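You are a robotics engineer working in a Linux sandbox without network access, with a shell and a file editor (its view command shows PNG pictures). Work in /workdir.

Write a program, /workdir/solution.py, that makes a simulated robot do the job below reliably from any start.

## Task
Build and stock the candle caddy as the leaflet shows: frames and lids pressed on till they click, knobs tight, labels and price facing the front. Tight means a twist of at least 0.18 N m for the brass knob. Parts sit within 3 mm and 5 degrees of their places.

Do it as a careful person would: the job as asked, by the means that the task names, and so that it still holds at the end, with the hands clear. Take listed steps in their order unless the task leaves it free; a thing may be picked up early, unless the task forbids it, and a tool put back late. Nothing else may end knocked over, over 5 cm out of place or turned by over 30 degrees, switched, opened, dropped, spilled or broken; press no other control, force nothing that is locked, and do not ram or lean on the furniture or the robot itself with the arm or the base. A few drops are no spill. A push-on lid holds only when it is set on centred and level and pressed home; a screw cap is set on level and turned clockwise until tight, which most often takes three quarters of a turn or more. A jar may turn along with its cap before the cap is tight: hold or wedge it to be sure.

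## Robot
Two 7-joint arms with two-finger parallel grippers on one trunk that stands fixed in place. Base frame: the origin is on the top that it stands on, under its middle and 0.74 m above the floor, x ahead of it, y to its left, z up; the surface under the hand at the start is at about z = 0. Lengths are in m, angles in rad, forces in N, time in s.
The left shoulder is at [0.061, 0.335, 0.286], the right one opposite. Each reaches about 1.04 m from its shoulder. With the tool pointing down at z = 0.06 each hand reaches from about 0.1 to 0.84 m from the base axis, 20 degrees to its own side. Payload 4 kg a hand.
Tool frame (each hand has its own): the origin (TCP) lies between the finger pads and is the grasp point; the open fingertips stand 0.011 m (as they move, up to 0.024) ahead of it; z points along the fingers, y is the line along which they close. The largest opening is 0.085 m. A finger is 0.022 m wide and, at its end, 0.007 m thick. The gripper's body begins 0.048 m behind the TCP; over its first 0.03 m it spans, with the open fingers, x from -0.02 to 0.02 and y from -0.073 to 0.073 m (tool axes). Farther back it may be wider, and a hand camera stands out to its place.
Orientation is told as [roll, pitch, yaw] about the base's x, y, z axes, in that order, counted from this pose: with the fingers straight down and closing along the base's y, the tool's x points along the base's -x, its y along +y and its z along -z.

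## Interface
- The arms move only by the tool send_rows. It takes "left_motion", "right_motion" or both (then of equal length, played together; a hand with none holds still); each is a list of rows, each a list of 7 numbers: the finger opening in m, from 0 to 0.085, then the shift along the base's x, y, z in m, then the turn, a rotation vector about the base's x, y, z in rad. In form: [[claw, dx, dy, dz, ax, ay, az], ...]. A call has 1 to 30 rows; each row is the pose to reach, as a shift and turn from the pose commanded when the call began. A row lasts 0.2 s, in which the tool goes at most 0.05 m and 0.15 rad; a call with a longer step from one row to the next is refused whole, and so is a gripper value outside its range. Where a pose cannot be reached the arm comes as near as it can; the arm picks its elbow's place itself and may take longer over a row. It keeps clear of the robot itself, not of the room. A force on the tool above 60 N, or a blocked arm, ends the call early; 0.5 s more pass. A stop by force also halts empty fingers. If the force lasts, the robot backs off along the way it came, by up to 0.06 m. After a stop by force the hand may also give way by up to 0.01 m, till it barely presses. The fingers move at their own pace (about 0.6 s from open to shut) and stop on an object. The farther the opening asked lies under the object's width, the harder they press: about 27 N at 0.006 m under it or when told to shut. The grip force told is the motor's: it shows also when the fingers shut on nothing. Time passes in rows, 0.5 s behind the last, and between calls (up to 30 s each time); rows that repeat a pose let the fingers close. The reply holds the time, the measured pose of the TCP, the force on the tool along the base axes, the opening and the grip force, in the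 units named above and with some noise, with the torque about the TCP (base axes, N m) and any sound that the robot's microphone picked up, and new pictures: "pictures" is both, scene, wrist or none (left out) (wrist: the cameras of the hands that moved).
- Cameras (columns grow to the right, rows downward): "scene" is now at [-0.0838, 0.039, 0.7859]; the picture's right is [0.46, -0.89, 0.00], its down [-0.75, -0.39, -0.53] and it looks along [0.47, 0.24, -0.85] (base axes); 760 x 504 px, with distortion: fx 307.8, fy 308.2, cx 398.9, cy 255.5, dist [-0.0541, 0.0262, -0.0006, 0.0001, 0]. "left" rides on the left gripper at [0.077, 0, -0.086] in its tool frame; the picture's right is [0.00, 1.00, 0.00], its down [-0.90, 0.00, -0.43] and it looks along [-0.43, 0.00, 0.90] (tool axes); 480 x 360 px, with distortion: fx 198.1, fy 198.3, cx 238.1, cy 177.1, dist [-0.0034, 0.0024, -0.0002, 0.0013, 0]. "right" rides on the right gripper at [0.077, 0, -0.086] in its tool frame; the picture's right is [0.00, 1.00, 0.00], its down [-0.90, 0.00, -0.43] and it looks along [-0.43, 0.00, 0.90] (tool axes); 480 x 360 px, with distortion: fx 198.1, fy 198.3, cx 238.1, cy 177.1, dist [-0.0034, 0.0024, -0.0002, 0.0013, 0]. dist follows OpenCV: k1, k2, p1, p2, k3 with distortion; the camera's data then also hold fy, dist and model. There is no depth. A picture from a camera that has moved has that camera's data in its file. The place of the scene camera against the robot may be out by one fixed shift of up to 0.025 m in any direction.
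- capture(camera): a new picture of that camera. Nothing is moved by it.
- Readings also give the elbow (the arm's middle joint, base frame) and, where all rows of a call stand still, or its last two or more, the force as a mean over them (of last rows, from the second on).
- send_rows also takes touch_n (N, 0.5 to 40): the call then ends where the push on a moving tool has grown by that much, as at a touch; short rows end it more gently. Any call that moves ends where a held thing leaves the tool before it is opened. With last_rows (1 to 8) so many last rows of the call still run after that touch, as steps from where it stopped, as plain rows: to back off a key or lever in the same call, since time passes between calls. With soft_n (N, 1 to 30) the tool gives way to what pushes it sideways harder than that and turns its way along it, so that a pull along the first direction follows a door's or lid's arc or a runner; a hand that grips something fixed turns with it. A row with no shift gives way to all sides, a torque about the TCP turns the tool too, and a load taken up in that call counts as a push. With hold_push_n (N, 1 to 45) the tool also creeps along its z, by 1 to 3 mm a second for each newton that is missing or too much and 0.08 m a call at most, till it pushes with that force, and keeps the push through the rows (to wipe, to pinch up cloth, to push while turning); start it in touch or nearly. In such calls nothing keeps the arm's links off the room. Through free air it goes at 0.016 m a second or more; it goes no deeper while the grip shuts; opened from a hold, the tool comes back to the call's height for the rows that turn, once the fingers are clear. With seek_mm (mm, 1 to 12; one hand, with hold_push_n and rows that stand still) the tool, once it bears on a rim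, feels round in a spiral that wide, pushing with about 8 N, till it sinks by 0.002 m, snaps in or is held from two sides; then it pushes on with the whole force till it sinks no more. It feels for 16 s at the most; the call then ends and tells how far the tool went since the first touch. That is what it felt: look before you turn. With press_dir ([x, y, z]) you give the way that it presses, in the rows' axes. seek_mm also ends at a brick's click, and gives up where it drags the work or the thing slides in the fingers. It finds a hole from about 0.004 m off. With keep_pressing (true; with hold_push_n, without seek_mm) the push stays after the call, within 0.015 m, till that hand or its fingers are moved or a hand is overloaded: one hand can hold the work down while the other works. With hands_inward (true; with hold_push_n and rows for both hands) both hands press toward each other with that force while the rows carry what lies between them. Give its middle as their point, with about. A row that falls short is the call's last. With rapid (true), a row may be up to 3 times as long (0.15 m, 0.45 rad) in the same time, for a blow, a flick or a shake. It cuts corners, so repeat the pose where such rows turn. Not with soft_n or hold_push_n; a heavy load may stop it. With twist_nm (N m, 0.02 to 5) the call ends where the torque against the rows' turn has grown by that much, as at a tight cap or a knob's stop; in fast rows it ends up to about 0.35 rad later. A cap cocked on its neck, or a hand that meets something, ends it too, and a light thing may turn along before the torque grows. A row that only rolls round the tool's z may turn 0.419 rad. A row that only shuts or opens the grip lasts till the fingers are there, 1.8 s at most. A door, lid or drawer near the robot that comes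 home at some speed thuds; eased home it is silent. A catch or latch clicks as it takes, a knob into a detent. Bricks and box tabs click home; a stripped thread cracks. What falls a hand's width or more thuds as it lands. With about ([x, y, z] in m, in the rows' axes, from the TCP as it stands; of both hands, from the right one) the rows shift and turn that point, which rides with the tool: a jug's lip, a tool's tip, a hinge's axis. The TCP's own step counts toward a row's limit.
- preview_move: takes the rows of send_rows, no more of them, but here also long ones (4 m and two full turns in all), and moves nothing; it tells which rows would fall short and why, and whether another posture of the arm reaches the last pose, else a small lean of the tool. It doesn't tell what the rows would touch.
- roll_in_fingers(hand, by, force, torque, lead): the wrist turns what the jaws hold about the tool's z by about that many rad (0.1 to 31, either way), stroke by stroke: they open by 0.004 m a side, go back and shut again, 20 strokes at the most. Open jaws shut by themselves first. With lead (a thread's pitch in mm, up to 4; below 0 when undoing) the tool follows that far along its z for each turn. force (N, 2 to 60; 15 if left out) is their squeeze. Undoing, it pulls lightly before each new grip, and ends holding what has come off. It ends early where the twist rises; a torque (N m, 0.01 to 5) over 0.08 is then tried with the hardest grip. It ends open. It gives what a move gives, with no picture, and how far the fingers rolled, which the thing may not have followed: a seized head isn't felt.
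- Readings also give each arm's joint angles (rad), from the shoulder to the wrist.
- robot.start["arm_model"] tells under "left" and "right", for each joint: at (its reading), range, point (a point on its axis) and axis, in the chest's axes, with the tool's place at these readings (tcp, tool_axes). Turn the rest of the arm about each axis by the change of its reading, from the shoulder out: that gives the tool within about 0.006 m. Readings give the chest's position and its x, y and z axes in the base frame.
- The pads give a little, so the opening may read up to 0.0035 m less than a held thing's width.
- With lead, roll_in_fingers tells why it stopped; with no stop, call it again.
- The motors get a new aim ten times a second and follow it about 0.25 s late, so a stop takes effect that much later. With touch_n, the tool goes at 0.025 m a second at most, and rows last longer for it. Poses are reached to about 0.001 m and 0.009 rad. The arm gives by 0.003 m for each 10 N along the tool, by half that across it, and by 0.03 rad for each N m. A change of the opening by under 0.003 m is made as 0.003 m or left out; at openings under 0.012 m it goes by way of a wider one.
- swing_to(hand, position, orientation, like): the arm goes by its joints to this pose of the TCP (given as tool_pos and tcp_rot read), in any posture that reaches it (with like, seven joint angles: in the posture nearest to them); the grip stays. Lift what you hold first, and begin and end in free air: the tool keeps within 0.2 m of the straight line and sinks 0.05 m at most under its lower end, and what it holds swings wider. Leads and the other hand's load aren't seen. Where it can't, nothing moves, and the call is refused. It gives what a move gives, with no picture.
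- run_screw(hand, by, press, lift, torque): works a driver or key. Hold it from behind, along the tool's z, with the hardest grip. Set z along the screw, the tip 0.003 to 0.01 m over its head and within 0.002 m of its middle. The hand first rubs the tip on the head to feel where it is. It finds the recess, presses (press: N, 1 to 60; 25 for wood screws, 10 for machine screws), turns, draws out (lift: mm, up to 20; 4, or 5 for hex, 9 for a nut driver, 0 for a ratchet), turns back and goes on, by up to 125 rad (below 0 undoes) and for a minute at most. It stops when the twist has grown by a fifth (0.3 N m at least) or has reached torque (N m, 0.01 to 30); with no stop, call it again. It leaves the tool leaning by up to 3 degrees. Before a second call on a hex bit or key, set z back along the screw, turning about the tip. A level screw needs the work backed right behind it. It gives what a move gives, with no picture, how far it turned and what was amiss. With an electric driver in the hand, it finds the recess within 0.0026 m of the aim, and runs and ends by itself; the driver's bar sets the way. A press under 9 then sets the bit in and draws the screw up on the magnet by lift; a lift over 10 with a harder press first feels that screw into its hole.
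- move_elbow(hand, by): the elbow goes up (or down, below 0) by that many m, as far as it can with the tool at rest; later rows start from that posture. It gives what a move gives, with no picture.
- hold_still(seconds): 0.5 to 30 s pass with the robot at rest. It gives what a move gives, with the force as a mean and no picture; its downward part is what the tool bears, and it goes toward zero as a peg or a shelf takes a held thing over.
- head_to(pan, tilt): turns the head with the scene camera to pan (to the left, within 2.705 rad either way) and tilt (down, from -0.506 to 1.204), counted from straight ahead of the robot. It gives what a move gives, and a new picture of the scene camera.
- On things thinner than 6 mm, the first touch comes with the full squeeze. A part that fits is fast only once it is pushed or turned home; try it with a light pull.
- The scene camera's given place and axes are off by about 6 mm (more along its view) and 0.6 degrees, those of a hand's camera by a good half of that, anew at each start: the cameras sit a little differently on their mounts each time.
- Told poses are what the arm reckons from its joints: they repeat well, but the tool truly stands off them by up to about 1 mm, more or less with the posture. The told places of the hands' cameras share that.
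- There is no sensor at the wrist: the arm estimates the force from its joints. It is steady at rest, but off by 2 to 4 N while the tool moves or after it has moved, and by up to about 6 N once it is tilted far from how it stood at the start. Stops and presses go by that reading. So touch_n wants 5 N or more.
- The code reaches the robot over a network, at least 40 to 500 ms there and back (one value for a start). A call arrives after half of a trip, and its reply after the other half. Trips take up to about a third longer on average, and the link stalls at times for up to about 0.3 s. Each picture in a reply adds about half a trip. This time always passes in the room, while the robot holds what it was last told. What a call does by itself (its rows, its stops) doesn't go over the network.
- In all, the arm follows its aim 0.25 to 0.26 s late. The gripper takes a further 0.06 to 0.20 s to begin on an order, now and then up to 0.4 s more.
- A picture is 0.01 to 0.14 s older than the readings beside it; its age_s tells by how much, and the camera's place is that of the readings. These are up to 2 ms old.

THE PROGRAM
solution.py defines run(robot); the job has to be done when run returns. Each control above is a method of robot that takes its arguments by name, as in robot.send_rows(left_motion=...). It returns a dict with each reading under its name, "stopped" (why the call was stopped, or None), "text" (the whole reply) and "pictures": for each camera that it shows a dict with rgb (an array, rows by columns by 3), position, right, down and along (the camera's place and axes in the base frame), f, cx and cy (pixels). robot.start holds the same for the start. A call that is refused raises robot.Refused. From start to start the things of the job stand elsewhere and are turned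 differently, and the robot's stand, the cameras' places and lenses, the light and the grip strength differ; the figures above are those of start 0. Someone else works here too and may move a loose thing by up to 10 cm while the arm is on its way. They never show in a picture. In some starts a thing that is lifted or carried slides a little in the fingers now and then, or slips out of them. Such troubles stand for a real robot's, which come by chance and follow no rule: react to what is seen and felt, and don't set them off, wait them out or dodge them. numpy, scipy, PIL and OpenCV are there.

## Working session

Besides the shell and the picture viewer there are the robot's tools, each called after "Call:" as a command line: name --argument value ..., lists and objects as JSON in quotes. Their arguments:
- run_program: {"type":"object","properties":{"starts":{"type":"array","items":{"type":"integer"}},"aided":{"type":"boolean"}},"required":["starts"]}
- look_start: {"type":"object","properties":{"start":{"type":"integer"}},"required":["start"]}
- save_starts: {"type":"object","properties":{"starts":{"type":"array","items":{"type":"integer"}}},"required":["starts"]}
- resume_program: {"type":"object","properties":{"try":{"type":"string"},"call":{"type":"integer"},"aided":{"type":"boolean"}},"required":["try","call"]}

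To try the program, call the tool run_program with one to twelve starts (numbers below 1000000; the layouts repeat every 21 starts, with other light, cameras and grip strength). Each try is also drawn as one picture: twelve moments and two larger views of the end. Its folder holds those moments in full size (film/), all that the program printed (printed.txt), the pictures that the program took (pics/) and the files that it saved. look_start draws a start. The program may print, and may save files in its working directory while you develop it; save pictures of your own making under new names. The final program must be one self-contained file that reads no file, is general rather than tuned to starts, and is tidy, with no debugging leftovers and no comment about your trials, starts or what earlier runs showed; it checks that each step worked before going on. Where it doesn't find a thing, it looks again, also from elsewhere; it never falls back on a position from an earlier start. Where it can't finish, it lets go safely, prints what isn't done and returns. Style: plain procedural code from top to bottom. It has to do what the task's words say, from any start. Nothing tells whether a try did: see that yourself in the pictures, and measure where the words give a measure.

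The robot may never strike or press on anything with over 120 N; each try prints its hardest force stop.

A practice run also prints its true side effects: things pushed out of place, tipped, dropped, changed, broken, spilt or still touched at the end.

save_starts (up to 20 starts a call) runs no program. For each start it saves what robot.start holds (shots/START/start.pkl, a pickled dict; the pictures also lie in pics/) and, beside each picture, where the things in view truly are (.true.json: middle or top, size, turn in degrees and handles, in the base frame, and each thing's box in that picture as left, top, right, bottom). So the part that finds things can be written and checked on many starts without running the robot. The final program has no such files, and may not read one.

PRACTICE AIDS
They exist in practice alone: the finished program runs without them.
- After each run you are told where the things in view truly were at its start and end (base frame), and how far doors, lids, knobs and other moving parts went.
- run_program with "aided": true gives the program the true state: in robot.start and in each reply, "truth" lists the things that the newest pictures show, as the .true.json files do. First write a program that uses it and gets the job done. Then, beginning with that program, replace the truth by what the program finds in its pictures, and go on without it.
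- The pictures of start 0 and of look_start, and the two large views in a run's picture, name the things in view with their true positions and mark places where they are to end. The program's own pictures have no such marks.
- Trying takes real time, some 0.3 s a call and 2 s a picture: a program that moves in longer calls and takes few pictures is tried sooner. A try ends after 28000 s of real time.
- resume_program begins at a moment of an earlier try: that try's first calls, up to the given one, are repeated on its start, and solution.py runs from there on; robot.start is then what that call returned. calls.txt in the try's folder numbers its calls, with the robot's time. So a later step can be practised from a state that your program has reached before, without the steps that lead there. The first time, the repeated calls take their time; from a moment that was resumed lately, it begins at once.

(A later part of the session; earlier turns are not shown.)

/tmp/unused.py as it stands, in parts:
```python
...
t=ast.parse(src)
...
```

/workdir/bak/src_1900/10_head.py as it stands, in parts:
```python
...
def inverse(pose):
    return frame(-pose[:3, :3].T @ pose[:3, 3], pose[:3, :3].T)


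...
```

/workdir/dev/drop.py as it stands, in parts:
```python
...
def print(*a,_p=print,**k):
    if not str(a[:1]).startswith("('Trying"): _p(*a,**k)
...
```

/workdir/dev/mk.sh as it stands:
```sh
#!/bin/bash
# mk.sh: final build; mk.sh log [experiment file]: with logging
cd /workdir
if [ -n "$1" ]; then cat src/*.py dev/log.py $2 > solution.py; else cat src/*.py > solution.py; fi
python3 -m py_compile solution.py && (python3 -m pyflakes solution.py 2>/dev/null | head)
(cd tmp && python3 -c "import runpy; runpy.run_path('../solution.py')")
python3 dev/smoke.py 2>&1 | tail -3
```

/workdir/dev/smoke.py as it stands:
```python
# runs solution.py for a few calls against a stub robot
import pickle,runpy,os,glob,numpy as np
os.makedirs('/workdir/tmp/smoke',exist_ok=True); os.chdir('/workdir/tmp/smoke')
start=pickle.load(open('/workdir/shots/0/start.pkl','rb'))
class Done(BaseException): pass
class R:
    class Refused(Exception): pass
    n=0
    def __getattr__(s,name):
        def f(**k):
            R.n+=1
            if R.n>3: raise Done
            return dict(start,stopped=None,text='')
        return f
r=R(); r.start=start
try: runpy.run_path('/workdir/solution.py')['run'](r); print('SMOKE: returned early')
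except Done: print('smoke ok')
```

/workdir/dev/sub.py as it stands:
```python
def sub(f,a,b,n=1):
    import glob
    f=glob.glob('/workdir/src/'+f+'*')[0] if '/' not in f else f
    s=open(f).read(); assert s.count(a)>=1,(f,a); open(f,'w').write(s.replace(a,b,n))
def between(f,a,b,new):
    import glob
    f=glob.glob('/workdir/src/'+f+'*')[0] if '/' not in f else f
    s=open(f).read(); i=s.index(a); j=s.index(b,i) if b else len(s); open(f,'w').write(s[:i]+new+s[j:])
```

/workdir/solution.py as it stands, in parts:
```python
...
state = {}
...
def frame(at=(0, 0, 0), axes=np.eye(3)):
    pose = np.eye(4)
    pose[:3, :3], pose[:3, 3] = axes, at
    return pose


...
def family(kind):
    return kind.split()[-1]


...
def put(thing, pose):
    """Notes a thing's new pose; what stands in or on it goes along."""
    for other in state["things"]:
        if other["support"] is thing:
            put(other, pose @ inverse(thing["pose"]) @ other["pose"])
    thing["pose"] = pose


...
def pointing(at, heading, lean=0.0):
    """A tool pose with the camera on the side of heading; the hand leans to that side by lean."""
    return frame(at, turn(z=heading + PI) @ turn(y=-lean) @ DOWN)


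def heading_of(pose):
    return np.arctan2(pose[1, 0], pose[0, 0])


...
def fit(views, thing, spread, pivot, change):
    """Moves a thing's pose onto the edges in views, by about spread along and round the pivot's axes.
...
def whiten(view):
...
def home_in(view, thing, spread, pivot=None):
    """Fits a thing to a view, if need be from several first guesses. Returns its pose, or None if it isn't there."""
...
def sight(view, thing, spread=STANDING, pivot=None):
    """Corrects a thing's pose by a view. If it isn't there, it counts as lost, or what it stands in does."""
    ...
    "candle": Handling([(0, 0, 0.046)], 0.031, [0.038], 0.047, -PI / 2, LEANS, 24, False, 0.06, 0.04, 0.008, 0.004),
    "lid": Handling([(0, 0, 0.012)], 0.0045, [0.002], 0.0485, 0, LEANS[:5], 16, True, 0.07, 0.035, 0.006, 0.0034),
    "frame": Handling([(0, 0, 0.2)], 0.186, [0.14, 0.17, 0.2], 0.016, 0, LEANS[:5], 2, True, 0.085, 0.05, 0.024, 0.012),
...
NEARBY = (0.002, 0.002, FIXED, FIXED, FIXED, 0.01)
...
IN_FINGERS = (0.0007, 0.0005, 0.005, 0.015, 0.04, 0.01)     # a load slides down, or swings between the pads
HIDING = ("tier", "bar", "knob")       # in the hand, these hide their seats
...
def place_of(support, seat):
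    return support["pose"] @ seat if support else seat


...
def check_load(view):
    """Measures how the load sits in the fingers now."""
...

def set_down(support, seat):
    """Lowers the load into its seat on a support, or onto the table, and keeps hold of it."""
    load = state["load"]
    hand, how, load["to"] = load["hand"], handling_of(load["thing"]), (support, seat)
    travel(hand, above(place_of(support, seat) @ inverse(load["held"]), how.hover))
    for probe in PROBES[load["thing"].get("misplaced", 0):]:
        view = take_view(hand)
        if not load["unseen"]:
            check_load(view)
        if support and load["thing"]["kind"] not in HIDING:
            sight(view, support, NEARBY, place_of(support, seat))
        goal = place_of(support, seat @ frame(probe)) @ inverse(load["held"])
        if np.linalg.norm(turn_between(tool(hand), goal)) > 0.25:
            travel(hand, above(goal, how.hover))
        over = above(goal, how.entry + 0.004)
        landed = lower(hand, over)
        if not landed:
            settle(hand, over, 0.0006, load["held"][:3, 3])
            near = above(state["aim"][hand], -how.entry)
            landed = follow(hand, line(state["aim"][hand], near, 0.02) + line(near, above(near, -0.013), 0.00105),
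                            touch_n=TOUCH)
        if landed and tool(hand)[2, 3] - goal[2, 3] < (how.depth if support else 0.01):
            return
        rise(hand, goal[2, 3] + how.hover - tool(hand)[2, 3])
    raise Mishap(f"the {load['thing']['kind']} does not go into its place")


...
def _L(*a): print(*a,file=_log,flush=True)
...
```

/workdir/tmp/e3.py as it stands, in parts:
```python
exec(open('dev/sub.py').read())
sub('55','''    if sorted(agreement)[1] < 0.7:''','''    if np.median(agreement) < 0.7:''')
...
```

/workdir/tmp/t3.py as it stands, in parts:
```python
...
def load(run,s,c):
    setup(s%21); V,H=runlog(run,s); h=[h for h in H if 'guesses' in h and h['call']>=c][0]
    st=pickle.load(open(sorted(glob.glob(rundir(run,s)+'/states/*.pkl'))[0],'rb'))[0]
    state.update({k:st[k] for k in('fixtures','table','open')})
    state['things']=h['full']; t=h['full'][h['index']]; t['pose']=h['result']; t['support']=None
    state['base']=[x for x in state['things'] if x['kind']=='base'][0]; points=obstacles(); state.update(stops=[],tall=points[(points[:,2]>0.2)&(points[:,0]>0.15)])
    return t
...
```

```bash
cd /workdir && dev/mk.sh && for s in 20 168; do echo == $s; awk '/^== install/{k=$3} k=="lid"' runs/053_start$s/log.txt | grep -v " plan " | awk '/- set_down/{p=1} /- let_go/{p=0} p' | grep -E "fit@|STOP" | cut -c1-170; done
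```

```text
smoke ok
== 20
    fit@174 lid HELD q0.97 n73 x1 moved [ 0.7  0.  -1.2] [ 15. -26.  -0.] at [378.4 145.7 105.1] ERR -192.6 131.7 105.1 yaw 0.0 tilt 0
    fit@174 brown candle q0.96 n52 x1 moved [-0.1 -0.   0. ] [-0.  0.  0.] at [377.6 144.9  11.7] ERR -1.4 -0.1 -0.3 yaw -0.9 tilt 0
  #179 t290 l 14 {'touch_n': 6} p[378.  144.6  94.1] F[ 1. -1.  1.] gap48.6 sw-12 q7 -0.11 J0.5,-0.0 STOP the force on the tool changed by as much as w
    fit@213 lid HELD q0.99 n67 x1 moved [ 0.7  0.4 -1. ] [-19.  -6.  -0.] at [380.3 230.  104.2] ERR 0.3 -1.0 1.2 yaw 0.0 tilt 2
    fit@213 green candle q0.94 n49 x1 moved [-0.3  0.   0. ] [-0. -0.  0.] at [379.9 230.3  11.7] ERR -0.1 -0.7 -0.3 yaw -0.6 tilt 0
  #216 t342 l 14 {'touch_n': 6} p[380.4 230.2  93.3] F[ 2. -1.  3.] gap48.6 sw-0 q7 -0.28 J0.4,0.0 STOP the force on the tool changed by as much as w
    fit@249 lid HELD q0.99 n67 x1 moved [ 0.4  0.3 -1.3] [-22. -14.  -0.] at [382.6 315.1 104.1] ERR -0.4 -0.9 1.1 yaw 0.0 tilt 1
    fit@249 brown candle q0.92 n44 x5 moved [-0.2  0.5  0. ] [-0. -0.  0.] at [381.8 315.1  11.7] ERR -0.2 -0.9 -0.3 yaw -0.0 tilt 0
  #251 t395 l 14 {'touch_n': 6} p[381.6 315.   94.6] F[ 1. -0.  2.] gap47.6 sw1 q7 -0.01 J0.1,0.1 STOP the force on the tool changed by as much as w
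    fit@396 lid HELD q0.95 n72 x1 moved [ 0.3 -0.4 -0.7] [  7. -18.   0.] at [379.9 178.3 222.5] ERR -1.1 -52.7 154.5 yaw 0.0 tilt 0
    fit@396 green candle q0.98 n57 x1 moved [ 0.3 -0.4  0. ] [-0.  0. -0.] at [379.1 179.1 130.7] ERR -0.9 -0.9 -0.3 yaw -0.4 tilt 0
  #401 t635 l 14 {'touch_n': 6} p[379.9 179.3 213.5] F[-1. -1.  3.] gap48.6 sw-13 q7 -0.04 J0.3,-0.1 STOP the force on the tool changed by as much as w
    fit@427 lid HELD q0.94 n60 x1 moved [-0.1 -0.1 -0.6] [  1. -16.  -0.] at [382.4 279.4 222.2] ERR -0.6 -0.6 0.2 yaw 0.0 tilt 0
    fit@427 brown candle q0.92 n12 x5 moved [ 0.2  0.2 -0. ] [ 0. -0.  0.] at [381.6 279.6 130.7] ERR -0.4 -0.4 -0.3 yaw -0.0 tilt 0
  #430 t679 l 14 {'touch_n': 6} p[379.3 279.6 214.8] F[ 1. -0.  1.] gap48.6 sw-5 q7 -0.21 J0.2,0.0 STOP the force on the tool changed by as much as w
== 168
    fit@185 lid HELD q1.00 n72 x1 moved [ 0.7  0.4 -1. ] [ -3. -23.  -0.] at [361.1 139.4 104.2] ERR -202.9 112.4 104.2 yaw 0.0 tilt 0
    fit@185 brown candle q0.94 n44 x2 moved [0.2 0.1 0. ] [-0.  0. -0.] at [360.8 140.5  11.7] ERR -0.2 -0.5 -0.3 yaw 0.2 tilt 0
  #187 t385 l 14 {'touch_n': 6} p[360.3 139.9  94.3] F[-0.  1.  1.] gap48.0 sw-14 q7 -0.59 J0.5,-0.1 STOP the force on the tool changed by as much as w
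    fit@218 lid HELD q0.99 n70 x1 moved [ 1.1  0.  -0.9] [  6. -11.  -0.] at [367.5 226.  104.6] ERR -0.5 0.0 0.6 yaw 0.0 tilt 1
    fit@218 green candle q0.88 n35 x5 moved [-0.3 -0.   0. ] [-0.  0. -0.] at [367.1 225.3  11.7] ERR 0.1 -0.7 -0.3 yaw 0.1 tilt 0
  #220 t444 l 14 {'touch_n': 6} p[365.4 226.   94.8] F[-2.  0.  1.] gap47.7 sw-11 q7 -0.27 J0.3,-0.0 STOP the force on the tool changed by as much as w
    fit@244 lid HELD q0.96 n71 x1 moved [ 0.7 -0.2 -0.6] [ -2. -17.   0.] at [374.3 310.8 103.6] ERR -0.7 -0.2 0.6 yaw 0.0 tilt 0
    fit@244 brown candle q0.88 n46 x5 moved [-0.9  0.1  0. ] [-0.  0. -0.] at [372.6 310.5  11.7] ERR -0.4 -0.5 -0.3 yaw 0.1 tilt 0
  #247 t496 l 14 {'touch_n': 6} p[372.4 310.5  94.9] F[-1.  0.  1.] gap47.7 sw-7 q7 -0.01 J0.1,-0.0 STOP the force on the tool changed by as much as w
    fit@387 lid HELD q0.99 n67 x1 moved [-0.1  0.  -0.6] [ -5. -24.  -0.] at [364.  175.2 222.6] ERR -3.0 -50.8 154.6 yaw 0.0 tilt 0
    fit@387 green candle q0.95 n39 x1 moved [0.9 0.1 0. ] [-0.  0. -0.] at [364.2 175.8 130.7] ERR -0.8 -0.2 -0.3 yaw -0.6 tilt 0
  #391 t771 l 14 {'touch_n': 6} p[364.8 176.4 214.2] F[-2.  1.  1.] gap48.3 sw-34 q7 -0.53 J0.1,-0.4 STOP the force on the tool changed by as much as w
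    fit@416 lid HELD q0.85 n46 x5 moved [ 0.7 -0.2 -1.2] [ 11. -17.   0.] at [371.6 275.2 222.7] ERR -0.4 0.2 0.7 yaw 0.0 tilt 0
    fit@416 brown candle q0.80 n12 x5 moved [-0.2  0.1 -0. ] [ 0. -0. -0.] at [371.1 275.7 130.7] ERR -0.9 -0.3 -0.3 yaw -0.3 tilt 0
  #420 t825 l 14 {'touch_n': 6} p[368.2 275.2 215.7] F[-2.  0.  2.] gap47.7 sw-6 q7 -0.70 J0.1,-0.2 STOP the force on the tool changed by as much as w
```

```bash
cd /workdir && cat dev/xp.py | head -50; cat runs/052_start20/pics/314_left.json; grep -n "def put" -A10 src/*.py | head -20; grep -n "def settle" -A16 src/30_arms.py; grep -n "def lower" -A12 src/30_arms.py; sed -n 278,300p runs/052_start20/calls.txt
```

```text
# ---- experiment helpers
import pickle, time
np.set_printoptions(precision=4,suppress=True,linewidth=170)
M0=np.array([0.88,-3.47,0.28,4.78,-1.94,-4.53])/1000
TABLE=(0.01,0.01,1e-5,1e-5,1e-5,0.1)
HELD=(0.003,0.001,0.003,0.01,0.05,0.01)
KNOWN=set()
def xinit(robot):
    s=robot.start; KNOWN.update(s); KNOWN.add('taken')
    state.update(robot=robot,readings=dict(s),shoulder={'left':np.array([0.06,0.33,0.286]),'right':np.array([0.06,-0.33,0.286])},
      gap={h:min(0.085,s[h+'_finger_gap']) for h in('left','right')},mount={'left':nudge(M0),'right':np.eye(4)})
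    state['aim']={h:tool(h) for h in('left','right')}
    state['columns']=np.vstack([surface_points([disc(0.06,y,(0,0.4),0.05,'unknown')],0.015) for y in(0.33,-0.33)])
    T=[]
    def add(k,x,y,z,a): T.append(dict(kind=k,pose=upright(x,y,z,a))); return T[-1]
    r=np.radians
    X=dict(base=add('base',0.3665,0.2261,0,1.4985),tier=add('tier',0.5129,0.2587,0,1.5938),bar=add('bar',0.178,0.2217,0,1.495),rack=add('rack',0.2838,-0.0961,0,1.438),
      f1=add('frame',0.2893,-0.0531,0.006,1.44),f2=add('frame',0.278,-0.141,0.006,1.44),stand=add('stand',0.5519,0.6859,0,1.9466),sign=add('sign',0.5519,0.6859,0.006,1.9466),
      b1=add('brown candle',0.438,0.478,0,r(98)),b2=add('brown candle',0.344,0.687,0,r(103)),b3=add('brown candle',0.243,0.618,0,r(174)),
      g1=add('green candle',0.421,0.565,0,r(43)),g2=add('green candle',0.281,0.519,0,r(104)),k1=add('knob',0.571,0.471,0,0),k2=add('knob',0.544,0.552,0,0))
    for i,(x,y) in enumerate([(0.403,-0.022),(0.439,-0.112),(0.564,0.027),(0.528,-0.05),(0.563,-0.187)]): X[f'l{i+1}']=add('lid',x,y,0,0)
    state['things']=T
    return X
def show(tag,h='left',text=False):
    s=state['readings']; T=tool(h); A=state['aim'][h]
    print(f"{tag}: t {s['t']} p {T[:3,3]} off {1000*(T[:3,3]-A[:3,3]).round(4)} {1000*turn_between(A,T).round(3)} F {s[h+'_wrist_force']} M {s[h+'_moment']} gap {s[h+'_finger_gap']} {s[h+'_grip_force']} q3 {s[h+'_joint angles'][2]} stop {s['stopped'] and s['stopped'][:90]}")
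    if text: print('   TEXT',[l for l in s['text'].split('\n') if l.split(':')[0] not in KNOWN and 'joints allow' not in l and 'stopped in' not in l and 'mean force' not in l])
def trav(h,goal,load=None,gap=None):
    if gap is not None: state['gap'][h]=gap
    if abs(reading(h,'joint angles')[2])>0.4: call('move_elbow',hand=h,by=0.2); show('elbow',h,True)
    t=time.time(); r=route(h,state['aim'][h],goal,load); t=time.time()-t
    if r is None: raise Exception('no route')
    follow(h,r); show(f'trav {len(r)} rows {t:.2f}s zmax {max(p[2,3] for p in r):.2f}',h)
def pp(P): return f"{P[:3,3]} rpy {np.degrees(Rotation.from_matrix(P[:3,:3]).as_euler('xyz')).round(2)}"
def see(h,th,spread=TABLE,pivot=None,view=None,**k):
    if view is None: call('hold_still',seconds=0.5)
    v=view or take_view(h); P,q,n=fit(v,th,spread,pivot=pivot,**k)
    print('  fit',th['kind'],pp(P),'moved',1000*(P[:3,3]-th['pose'][:3,3]).round(4),(1000*turn_between(th['pose'],P)).round(1),'q',round(q,2),n); th['pose']=P
    return v
def dump(name):
    pickle.dump([(t['kind'],t['pose']) for t in state['things']],open(name+'.pkl','wb'))
def up(P,z): return shifted(P,(0,0,z))

def like(h,pose):
    w=pose[:3,3]-WRIST_TO_TOOL*pose[:3,2]-state['shoulder'][h]; r=np.linalg.norm(w); s=1 if h=='left' else -1
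    el=np.arccos((r*r-0.42**2-0.314**2)/(2*0.42*0.314)); sl=np.arccos(w[2]/r)+np.arccos((r*r+0.314**2-0.42**2)/(2*r*0.314)); az=np.arctan2(w[1],w[0])
    a,b,c=Rotation.from_matrix((turn(z=az)@turn(y=sl)).T@pose[:3,:3]@turn(z=PI)).as_euler('ZYZ')
    return [float(v) for v in(-s*az,sl-el,0,el,s*a,b,s*c)]
def swing(h,P):
{"position": [0.4591, 0.3132, 0.2132], "right": [-0.0296, -0.9996, -0.0079], "down": [-0.9038, 0.0235, 0.4274], "along": [-0.427, 0.0198, -0.9041], "f": 198.1, "cx": 238.1, "cy": 177.1, "fy": 198.3, "dist": [-0.0034, 0.0024, -0.0002, 0.0013, 0], "model": "radial", "age_s": 0.03}src/30_arms.py:34:def put(thing, pose):
src/30_arms.py-35-    """Notes a thing's new pose; what stands in or on it goes along."""
src/30_arms.py-36-    for other in state["things"]:
src/30_arms.py-37-        if other["support"] is thing:
src/30_arms.py-38-            put(other, pose @ inverse(thing["pose"]) @ other["pose"])
src/30_arms.py-39-    thing["pose"] = pose
src/30_arms.py-40-
src/30_arms.py-41-
src/30_arms.py-42-def other_hand(hand):
src/30_arms.py-43-    return HANDS[hand == "left"]
src/30_arms.py-44-
--
src/70_handle.py:113:def put_back():
src/70_handle.py-114-    """Returns the load to where it was taken from; by feel, if it sits too askew to be measured."""
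src/70_handle.py-115-    load = state["load"]
src/70_handle.py-116-    thing, hand, (support, seat) = load["thing"], load["hand"], load["from"]
src/70_handle.py-117-    if load["tries"] < 3 and holding():
src/70_handle.py-118-        set_down(support, seat)
src/70_handle.py-119-    else:
src/70_handle.py-120-        grasp = place_of(support, seat) @ thing["grip"]
164:def settle(hand, goal, within, point=(0, 0, 0)):
165-    """Trims what the arm misses goal by, as it shows at a point that rides with the tool."""
166-    for _ in range(3):
167-        miss, twist = apply(goal, point) - apply(tool(hand), point), turn_between(tool(hand), goal)
168-        twist *= np.linalg.norm(twist) > 0.007
169-        if np.linalg.norm(miss[:2]) < within and not twist.any():
170-            break
171-        aim = state["aim"][hand]
172-        axes = turn(*(0.8 * twist)) @ aim[:3, :3]
173-        glide(hand, frame(apply(aim, point) + 0.8 * miss - axes @ point, axes))
174-
175-
176-def lower(hand, goal):
177-    """Goes level to above goal and then down to it. Returns whether a touch ended the move."""
178-    aim = state["aim"][hand]
179-    over = above(goal, max(0, aim[2, 3] - goal[2, 3]))
180-    touch = TOUCH + min(state["mishaps"], 4)           # a moving arm may feel a light touch where there is none
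176:def lower(hand, goal):
177-    """Goes level to above goal and then down to it. Returns whether a touch ended the move."""
178-    aim = state["aim"][hand]
179-    over = above(goal, max(0, aim[2, 3] - goal[2, 3]))
180-    touch = TOUCH + min(state["mishaps"], 4)           # a moving arm may feel a light touch where there is none
181-    return follow(hand, line(aim, over) + line(over, goal, 0.02), touch_n=touch)
182-
183-
184-def rise(hand, by):
185-    glide(hand, above(state["aim"][hand], by), 0.02)
186-
187-
188-def set_gap(hand, gap):
278 444.0 s send_rows
279 445.1 s send_rows
280 446.1 s send_rows
281 447.2 s hold_still
282 447.2 s capture
283 449.1 s send_rows
284 449.9 s send_rows
285 451.6 s send_rows
286 452.5 s send_rows
287 453.6 s hold_still
288 453.7 s capture
289 455.5 s send_rows
290 456.3 s send_rows
291 457.8 s send_rows
292 458.8 s send_rows
293 459.8 s hold_still
294 459.9 s capture
295 461.9 s send_rows
296 462.7 s send_rows
297 463.9 s send_rows
298 464.9 s send_rows
299 465.9 s hold_still
300 466.0 s capture
```

```bash
cd /workdir && cat > tmp/rep20.py <<'E'
import pickle,json,glob,sys,numpy as np
from PIL import Image
import runpy
G={}
exec(open('solution.py').read(),G)
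globals().update({k:v for k,v in G.items() if not k.startswith('__')})
np.set_printoptions(precision=1,suppress=True,linewidth=200)
V,H=pickle.load(open('runs/053_start20/views.pkl','rb'))
st,used=pickle.load(open(sorted(glob.glob('runs/053_start20/states/*.pkl'),key=lambda f:abs(int(f.split('/')[-1][:-4])-235))[0],'rb'))
state.update(st)
h=[x for x in H if x['call']==249][0]
state['things']=h['full']; lid=state['things'][h['index']]
cand=state['things'][[x for x in H if x['call']==249][1]['index']]
v0=[v for v in V if v['call']==249][0]
told0=v0['camera']@inverse(state['mount']['left']); CT=inverse(v0['tool'])@told0
held0=inverse(v0['tool'])@h['start']
print('held in 053',1000*held0[:3,3], 'after',1000*(inverse(v0['tool'])@h['result'])[:3,3])
def view(f):
    p=json.load(open(f[:-3]+'json'))
    u,_,v=np.linalg.svd(np.column_stack([p[a] for a in('right','down','along')])); told=frame(p['position'],u@v)
    return whiten({"rgb":np.array(Image.open(f).convert('RGB'),np.float32),"told":told,"camera":told@state['mount']['left'],"tool":told@inverse(CT),"gap":0.048,"dist":np.array(p['dist'],float),"lens":np.array([[p['f'],0,p['cx']],[0,p['fy'],p['cy']],[0,0,1]],float)})
C0=cand['pose'].copy()
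state['load']={'thing':lid}
for f in sorted(glob.glob('runs/052_start20/pics/*_left.png')):
    n=int(f.split('/')[-1][:3])
    if not 314<=n<=424: continue
    v=view(f); T=v['tool']
    put(lid,T@held0)
    P,q,c=fit([v],lid,np.array(IN_FINGERS),pointing(T[:3,3],heading_of(T)),np.zeros(6))
    put(lid,P); hh=inverse(T)@P
    P2,q2,c2=fit([v],cand,NEARBY,cand['pose'],np.zeros(6)); put(cand,P2)
    print(n,'lid in tool',1000*hh[:3,3],'axis',1000*hh[:2,2],f'q{q:.2f} n{c}','lid',1000*P[:2,3],'| candle',1000*P2[:2,3],f'q{q2:.2f} n{c2}','tool z axis',1000*T[:2,2])
for n in(237,240,245,249,255):
    pass
E
python3 tmp/rep20.py; grep -v " plan " runs/053_start20/log.txt | awk '/fit@24[0-9]|#24[0-9] |#25[0-3] /' | cut -c1-170
```

```text
held in 053 [-0.5  0.2 25.7] after [-0.1  0.5 24.4]
314 lid in tool [ 0.2  0.3 23. ] axis [ 24.  -10.4] q0.96 n67 lid [383.4 315.9] | candle [382.4 315.6] q0.90 n46 tool z axis [ 3.8 10.3]
322 lid in tool [ 0.1  0.3 23.2] axis [28.7 -9.9] q0.97 n69 lid [381.9 315.8] | candle [382.8 315.3] q0.93 n37 tool z axis [23.2  8.3]
328 lid in tool [-0.   0.3 23.3] axis [ 32.1 -10.3] q0.99 n68 lid [382.5 315.2] | candle [383.  315.3] q0.97 n38 tool z axis [23.3 16. ]
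335 lid in tool [-0.1  0.4 23.3] axis [ 34.2 -15.8] q1.00 n69 lid [384.5 315.5] | candle [383.4 315.4] q0.90 n35 tool z axis [31.9 19.4]
341 lid in tool [ 0.2  0.4 23.1] axis [ 20.4 -15. ] q0.97 n73 lid [382.4 316.1] | candle [382.7 315.7] q0.95 n37 tool z axis [31.9 19.5]
346 lid in tool [ 0.1  0.3 23.2] axis [ 25.2 -10.4] q0.99 n71 lid [382.2 314.2] | candle [382.6 314.4] q0.93 n41 tool z axis [23.6 15.8]
352 lid in tool [ 0.2  0.4 23. ] axis [ 20.6 -12.3] q0.99 n73 lid [383.3 316.2] | candle [382.7 314.9] q0.87 n40 tool z axis [23.9 16.3]
359 lid in tool [ 0.3  0.4 22.9] axis [ 17.2 -15.8] q0.99 n74 lid [384.9 314.9] | candle [383.1 314.7] q0.89 n40 tool z axis [24.4 16.1]
367 lid in tool [ 0.   0.3 23.2] axis [ 29.4 -11.3] q0.94 n67 lid [379.9 314.6] | candle [380.3 314.8] q0.90 n46 tool z axis [12.8 21.1]
374 lid in tool [ 0.1  0.4 23.2] axis [ 23.1 -14.1] q0.99 n72 lid [381.5 313.1] | candle [381.9 313.4] q0.95 n40 tool z axis [32.3 19. ]
381 lid in tool [-0.   0.3 23.2] axis [ 31.3 -11.9] q0.97 n64 lid [380.4 315.1] | candle [381.3 314.6] q0.90 n38 tool z axis [19.4 14.8]
386 lid in tool [ 0.1  0.3 23.1] axis [24.9 -8.4] q0.99 n70 lid [379.3 313.2] | candle [381.  313.9] q0.95 n37 tool z axis [27.2 18.3]
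392 lid in tool [ 0.1  0.4 23.2] axis [ 24.9 -17.3] q1.00 n72 lid [383.1 314.7] | candle [383.  314.8] q0.93 n40 tool z axis [22.9 14.3]
397 lid in tool [ 0.1  0.3 23.1] axis [ 21.3 -13.5] q0.99 n72 lid [382.4 312.9] | candle [382.5 313.2] q0.96 n44 tool z axis [27.7 25.7]
405 lid in tool [ 0.1  0.3 23.2] axis [24.1 -9.1] q0.97 n71 lid [382.  313.9] | candle [382.3 314.3] q0.95 n39 tool z axis [22.4 14.5]
413 lid in tool [ 0.2  0.3 23.1] axis [ 22.2 -12.3] q0.97 n65 lid [382.4 314. ] | candle [382.6 313.9] q0.93 n41 tool z axis [15.1 11.1]
419 lid in tool [ 0.2  0.3 23. ] axis [21.5 -7.7] q0.97 n72 lid [382.6 314.3] | candle [382.7 314.5] q0.93 n39 tool z axis [21.7 14.6]
424 lid in tool [ 0.1  0.4 23.2] axis [ 25.4 -13.5] q0.99 n72 lid [383.5 314.7] | candle [382.9 314.8] q0.93 n41 tool z axis [22.2 14.1]
    fit@240 lid q1.00 n33 x1 moved [ 2.8 -1.2 -0. ] [0. 0. 0.] at [ 506.8 -113.2   -0. ] ERR -3.2 75.8 -0.0 yaw 0.0 tilt 0
    fit@240 lid q1.00 n72 x1 moved [-0.1  0.6 -0. ] [-0. -0.  0.] at [580. -68.  -0.] ERR -1.0 -1.0 -0.0 yaw 0.0 tilt 0
  #241 t380 l 5 {'touch_n': 6} p[580.  -67.9  25.2] F[2. 0. 1.] gap64.4 sw-11 q7 -0.27 J0.6,-0.0
  #242 t382 l 1  p[580.1 -67.9  25.7] F[2. 0. 2.] gap47.6 sw-11 q7 -0.27 J0.6,-0.0
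    fit@244 lid q0.69 n52 x5 moved [-0.1  0.4  0. ] [ 0. -0. -0.] at [579.7 -68.    0. ] ERR -1.3 0.0 0.0 yaw 0.0 tilt 1
  #245 t384 l 4  p[579.5 -67.6  94.8] F[ 3. -2. -0.] gap47.6 sw-10 q7 -0.27 J0.6,-0.0
  #246 t387 l 7  p[541.8 114.9 159.3] F[ 1. -2. -1.] gap47.6 sw-9 q7 -0.17 J0.4,-0.0
  #247 t390 l 9  p[383.1 315.5 128.3] F[1. 0. 1.] gap47.6 sw-0 q7 0.02 J0.1,0.1
    fit@249 lid HELD q0.99 n67 x1 moved [ 0.4  0.3 -1.3] [-22. -14.  -0.] at [382.6 315.1 104.1] ERR -0.4 -0.9 1.1 yaw 0.0 tilt 1
    fit@249 brown candle q0.92 n44 x5 moved [-0.2  0.5  0. ] [-0. -0.  0.] at [381.8 315.1  11.7] ERR -0.2 -0.9 -0.3 yaw -0.0 tilt 0
  #250 t393 l 3 {'touch_n': 6} p[381.7 315.1 102.5] F[1. 0. 1.] gap47.6 sw0 q7 -0.01 J0.1,0.1
  #251 t395 l 14 {'touch_n': 6} p[381.6 315.   94.6] F[ 1. -0.  2.] gap47.6 sw1 q7 -0.01 J0.1,0.1 STOP the force on the tool changed by as much as w
  #252 t396 l 1  p[381.6 315.   94.6] F[ 1. -0.  1.] gap65.1 sw1 q7 -0.01 J0.1,0.1
  #253 t397 l 4  p[381.6 315.1 164.6] F[ 1. -1. -1.] gap65.1 sw-1 q7 -0.02 J0.1,0.1
```

```bash
cd /workdir && cat > tmp/lids2.py <<'E'
import glob,re,pickle,numpy as np
num=lambda s:[float(x) for x in s.split()]
out=[]
for f in sorted(glob.glob('runs/04[03459]_start*/log.txt')+glob.glob('runs/05[013]_start*/log.txt')):
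    try: V,H=pickle.load(open(f[:-7]+'views.pkl','rb'))
    except Exception: continue
    T={v['call']:v['tool'] for v in V}
    L=[l for l in open(f) if ' plan ' not in l]; held=None; kind=None;zc=None
    for i,l in enumerate(L):
        if l.startswith('== install'): kind=l.split()[2]
        if l.startswith(' - '): sect=l.strip(); 
        if kind!='lid' or sect!='- set_down': continue
        m=re.match(r'\s+fit@(\d+) lid HELD q([\d.]+) n(\d+) x(\d+) moved \[(.*?)\] \[(.*?)\] at \[(.*?)\]',l)
        if m: held=1000*T[int(m[1])][2,3]-num(m[7])[2]; zc=None; mv=num(m[5])[2]; lean=np.arccos(-T[int(m[1])][2,2])
        m=re.match(r'\s+fit@(\d+) \w+ candle q.* at \[(.*?)\]',l)
        if m: zc=num(m[2])[2]
        m=re.match(r'\s+#(\d+) t\d+ \w (\d+) \{.touch_n.*? p\[(.*?)\].*STOP',l)
        if m and zc and held:
            z=num(m[3])[2]; nxt=L[i+1].strip()[:8]
            out.append((z-held-zc-56.5,nxt=='- let_go',f[5:17],m[1],held,mv,lean,z-zc))
a=np.array([o[0] for o in out if o[1]]); print(len(a),np.percentile(a,[0,1,5,25,50,75,95,99,100]).round(1))
for o in sorted(out):
    if not o[1] or o[0]>2.8: print(*[round(x,2) if isinstance(x,float) else x for x in o])
b=np.array([(o[0],o[4],o[7]) for o in out if o[1] and o[6]<0.08]); print(len(b),b.mean(0),b.std(0),np.corrcoef(b.T).round(2))
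E
python3 tmp/lids2.py
```

```text
341 [-60.8   0.7   1.1   1.5   1.8   2.1   2.7   3.2   3.3]
2.8 True 044_start115 353 23.6 -1.0 0.0 82.9
2.8 True 045_start135 382 23.8 -1.2 0.01 83.1
2.8 True 049_start142 463 26.4 -1.0 0.2 85.7
2.8 True 044_start117 536 23.8 -0.4 0.0 83.1
3.0 True 043_start105 416 25.4 -1.6 0.2 84.9
3.0 True 045_start133 218 23.3 -1.1 0.0 82.8
3.1 True 045_start128 200 22.5 -1.4 0.0 82.1
3.1 True 053_start168 420 25.4 -1.2 0.2 85.0
3.1 True 051_start159 608 23.5 -2.8 0.0 83.1
3.2 True 049_start147 269 22.9 -0.5 0.0 82.6
3.2 True 043_start103 181 23.3 -0.2 0.03 83.0
3.2 True 044_start119 200 23.3 -0.1 0.01 83.0
3.2 True 045_start135 206 23.2 -1.8 0.0 82.9
3.3 True 051_start160 224 23.4 -1.7 0.0 83.2
3.3 True 049_start141 415 22.9 0.2 0.02 82.7
3.5 False 044_start119 195 23.4 -0.7 0.01 83.4
3.5 False 049_start141 409 22.7 -1.4 0.01 82.7
3.6 False 043_start103 176 23.5 -1.5 0.01 83.6
3.8 False 050_start151 1010 25.4 0.2 0.04 85.7
3.8 False 050_start151 1078 25.1 0.1 0.05 85.4
3.9 False 050_start151 1084 25.1 0.1 0.05 85.5
3.9 False 050_start151 1109 25.2 0.2 0.05 85.6
3.9 False 050_start151 977 25.5 0.3 0.03 85.9
4.0 False 050_start151 994 25.1 -0.0 0.03 85.6
4.0 False 050_start151 1117 25.3 0.3 0.05 85.8
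4.0 False 050_start151 1050 25.4 0.3 0.05 85.9
4.0 False 050_start151 1097 24.9 -0.0 0.05 85.4
4.0 False 050_start151 999 25.1 -0.0 0.03 85.6
4.1 False 050_start151 1044 25.3 0.2 0.05 85.9
4.1 False 050_start151 1056 25.2 0.2 0.05 85.8
4.1 False 050_start151 1061 25.1 0.1 0.04 85.7
4.1 False 050_start151 959 25.5 0.3 0.02 86.1
4.1 False 050_start151 964 25.4 0.2 0.03 86.0
4.1 False 050_start151 1023 25.2 0.0 0.04 85.8
4.2 False 050_start151 1073 25.2 0.2 0.05 85.9
4.3 False 050_start151 1028 25.0 -0.1 0.04 85.8
4.3 False 050_start151 1068 25.1 0.1 0.05 85.9
4.3 False 050_start151 971 25.1 -0.1 0.03 85.9
4.3 False 050_start151 952 25.3 0.2 0.0 86.1
4.3 False 050_start151 1004 25.1 -0.0 0.04 85.9
4.3 False 050_start151 983 25.2 0.0 0.03 86.0
4.4 False 050_start151 1038 25.1 -0.0 0.04 86.0
4.4 False 050_start151 989 25.1 -0.1 0.03 86.0
4.5 False 050_start151 1103 25.0 -0.0 0.05 86.0
4.5 False 050_start151 1091 24.8 -0.2 0.05 85.8
4.6 False 050_start151 1018 24.9 -0.2 0.04 86.0
9.5 False 050_start153 308 25.7 -0.1 0.2 91.7
9.7 False 050_start155 509 24.9 -0.2 0.01 91.1
9.8 False 049_start150 215 31.0 5.4 0.0 97.3
11.0 False 050_start151 1354 25.0 -0.0 0.0 92.5
305 [ 1.63639344 24.46721311 82.60360656] [3.60837188 0.98085298 3.74881229] [[1.   0.01 0.97]
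 [0.01 1.   0.27]
 [0.97 0.27 1.  ]]/workdir/tmp/lids2.py:14: RuntimeWarning: invalid value encountered in arccos
  if m: held=1000*T[int(m[1])][2,3]-num(m[7])[2]; zc=None; mv=num(m[5])[2]; lean=np.arccos(-T[int(m[1])][2,2])
```

```bash
cd /workdir && cat > tmp/land.py <<'E'
import glob,re,pickle,numpy as np,collections
num=lambda s:[float(x) for x in s.split()]
out=collections.defaultdict(list)
SEAT={'frame':12,'tier':127.7,'bar':234.5,'knob':256.1,'sign':8}
for f in sorted(glob.glob('runs/04[3459]_start*/log.txt')+glob.glob('runs/053_start*/log.txt')):
    try: V,H=pickle.load(open(f[:-7]+'views.pkl','rb'))
    except Exception: continue
    T={v['call']:v['tool'] for v in V}
    L=[l for l in open(f) if ' plan ' not in l]; held=None; kind=None
    for i,l in enumerate(L):
        if l.startswith('== install'): kind=l.split()[2]; kind='candle' if kind in('brown','green') else kind
        if l.startswith(' - '): sect=l.strip(); held=None
        if kind in(None,'lid') or sect!='- set_down': continue
        m=re.match(r'\s+fit@(\d+) .*HELD q([\d.]+) n(\d+) x(\d+) moved \[(.*?)\] \[(.*?)\] at \[(.*?)\]',l)
        if m: held=1000*T[int(m[1])][2,3]-num(m[7])[2]
        m=re.match(r'\s+#(\d+) t\d+ \w (\d+) \{.touch_n.*? p\[(.*?)\].*STOP',l)
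        if m and held:
            z=num(m[3])[2]-held; s=SEAT.get(kind, 11.7 if z<100 else 130.7)
            out[kind].append((round(z-s,1),L[i+1].strip()[:8]=='- let_go' or kind in('frame','knob') and ('hold_push' in L[i+1] or 'roll' in L[i+1])))
for k,v in out.items():
    a=np.array([x for x,ok in v if ok and x>-7]); print(k,len(a),'in:',np.percentile(a,[0,5,50,95,99,100]).round(1),'rejected:',sorted(x for x,ok in v if not ok))
E
python3 tmp/land.py
```

```text
Traceback (most recent call last):
  File "/workdir/tmp/land.py", line 13, in <module>
    if kind in(None,'lid') or sect!='- set_down': continue
                              ^^^^
NameError: name 'sect' is not defined. Did you mean: 'set'?
```

```bash
cd /workdir && sed -i 's/held=None; kind=None$/held=None; kind=None; sect=None/' tmp/land.py && python3 tmp/land.py
```

```text
candle 243 in: [-2.5 -1.4  1.1  2.1  2.5  2.9] rejected: []
frame 97 in: [ 0.6  1.2  1.8  2.6  3.4 11.5] rejected: [np.float64(13.2), np.float64(28.1), np.float64(36.9), np.float64(37.5), np.float64(39.2), np.float64(41.9)]
tier 48 in: [0.6 0.8 1.3 2.  6.3 7. ] rejected: [np.float64(54.4), np.float64(102.6), np.float64(106.6), np.float64(106.6), np.float64(107.0), np.float64(107.2), np.float64(107.3), np.float64(107.4), np.float64(107.4), np.float64(107.5), np.float64(107.5), np.float64(107.6), np.float64(107.7), np.float64(107.8), np.float64(126.1), np.float64(134.6), np.float64(135.0)]
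bar 48 in: [-1.7 -1.2 -0.2  2.3  3.5  3.6] rejected: [np.float64(29.2), np.float64(29.5), np.float64(29.5), np.float64(29.6)]
knob 96 in: [-0.8  0.   0.9  1.7  1.7  1.8] rejected: [np.float64(5.2), np.float64(5.4), np.float64(6.1), np.float64(6.3), np.float64(6.7), np.float64(6.7), np.float64(6.7), np.float64(6.7), np.float64(6.8), np.float64(6.8), np.float64(6.9), np.float64(6.9), np.float64(6.9), np.float64(7.0)]
sign 51 in: [-6.8 -4.  -0.2  0.3  0.3  0.3] rejected: [np.float64(9.2), np.float64(21.9)]
```

```bash
cd /workdir && python3 - <<'E'
exec(open('dev/sub.py').read())
sub('60','0.07, 0.035, 0.006, 0.0034),','0.07, 0.035, 0.006, 0.0045),')
sub('70','''        if support and load["thing"]["kind"] not in HIDING:
            sight(view, support, NEARBY, place_of(support, seat))
''','''        if support and load["thing"]["kind"] not in HIDING:
            sight_seat(view, support, seat)
''')
sub('70','''def set_down(support, seat):''','''def sight_seat(view, support, seat):
    """Corrects the pose of what the load goes on; that of a candle which the lid hides, by what it stands on."""
    place = place_of(support, seat)
    hidden = family(support["kind"]) == "candle" and home_in(view, support, NEARBY, place) is None
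    sight(view, support["support"] if hidden else support, NEARBY, place)


def set_down(support, seat):''')
E
dev/mk.sh; awk 'length>120' solution.py; python3 /tmp/unused.py; diff bak/solution_1205.py solution.py
cat > tmp/rep168.py <<'E'
import pickle,json,glob,sys,numpy as np
from PIL import Image
G={}
exec(open('solution.py').read(),G)
globals().update({k:v for k,v in G.items() if not k.startswith('__')})
np.set_printoptions(precision=1,suppress=True,linewidth=200)
V,H=pickle.load(open('runs/053_start168/views.pkl','rb'))
st,used=pickle.load(open(sorted(glob.glob('runs/053_start168/states/*.pkl'),key=lambda f:abs(int(f.split('/')[-1][:-4])-405))[0],'rb'))
state.update(st)
v0=[v for v in V if v['call']==416][0]
told0=v0['camera']@inverse(state['mount']['left']); CT=inverse(v0['tool'])@told0
def view(f):
    p=json.load(open(f[:-3]+'json'))
    u,_,v=np.linalg.svd(np.column_stack([p[a] for a in('right','down','along')])); told=frame(p['position'],u@v)
    return whiten({"rgb":np.array(Image.open(f).convert('RGB'),np.float32),"told":told,"camera":told@state['mount']['left'],"tool":told@inverse(CT),"gap":0.048,"dist":np.array(p['dist'],float),"lens":np.array([[p['f'],0,p['cx']],[0,p['fy'],p['cy']],[0,0,1]],float)})
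hs=[x for x in H if x['call']==416]
for n in(483,490,496,526,533,563):
    state['things']=pickle.loads(pickle.dumps(hs[0]['full'])); lid=state['things'][hs[0]['index']]; cand=state['things'][hs[1]['index']]
    v=view(f'runs/052_start168/pics/{n}_left.png'); T=v['tool']
    state['load']={'thing':lid,'held':inverse(v0['tool'])@hs[0]['result']}
    check_load(v)
    seat=frame((0,0,0.0565)); place=cand['pose']@seat
    r=fit([v],cand,NEARBY,place,np.zeros(6)); t=fit([v],cand['support'],NEARBY,place,np.zeros(6)); was=cand['pose']
    hid=home_in(v,cand,NEARBY,place) is None
    sight_seat(v,cand,seat)
    print(n,'candle q%.2f n%d'%r[1:],'tier q%.2f n%d'%t[1:],'hidden',hid,1000*was[:2,3],'->',1000*cand['pose'][:2,3],'tier fit moves',1000*(t[0]-hs[0]['full'][[x is cand['support'] for x in state['things']].index(True)]['pose'])[:2,3])
E
python3 tmp/rep168.py
```

```text
smoke ok
unused top: ['run']
1341c1341
<     "lid": Handling([(0, 0, 0.012)], 0.0045, [0.002], 0.0485, 0, LEANS[:5], 16, True, 0.07, 0.035, 0.006, 0.0034),
---
>     "lid": Handling([(0, 0, 0.012)], 0.0045, [0.002], 0.0485, 0, LEANS[:5], 16, True, 0.07, 0.035, 0.006, 0.0045),
1537a1538,1544
> def sight_seat(view, support, seat):
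>     """Corrects the pose of what the load goes on; that of a candle which the lid hides, by what it stands on."""
>     place = place_of(support, seat)
>     hidden = family(support["kind"]) == "candle" and home_in(view, support, NEARBY, place) is None
>     sight(view, support["support"] if hidden else support, NEARBY, place)
> 
> 
1548c1555
<             sight(view, support, NEARBY, place_of(support, seat))
---
>             sight_seat(view, support, seat)
483 candle q0.00 n0 tier q0.90 n94 hidden False [371.2 275.8] -> [371.  275.1] tier fit moves [-0.4  0.1]
490 candle q0.65 n11 tier q0.92 n98 hidden False [371.2 275.8] -> [371.  275.4] tier fit moves [-0.3 -0.1]
496 candle q0.62 n8 tier q0.92 n98 hidden True [371.2 275.8] -> [371.  275.6] tier fit moves [-0.2 -0.2]
526 candle q0.00 n0 tier q0.86 n84 hidden True [371.2 275.8] -> [370.9 275.9] tier fit moves [-0.3  0. ]
533 candle q0.00 n0 tier q0.86 n83 hidden True [371.2 275.8] -> [370.8 275.9] tier fit moves [-0.4  0. ]
563 candle q0.76 n13 tier q0.92 n95 hidden False [371.2 275.8] -> [369.7 276.1] tier fit moves [-0.4 -0. ]
```

```bash
cd /workdir && cp solution.py bak/solution_1306.py; grep -c "_L(" solution.py
```

```text
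0
```

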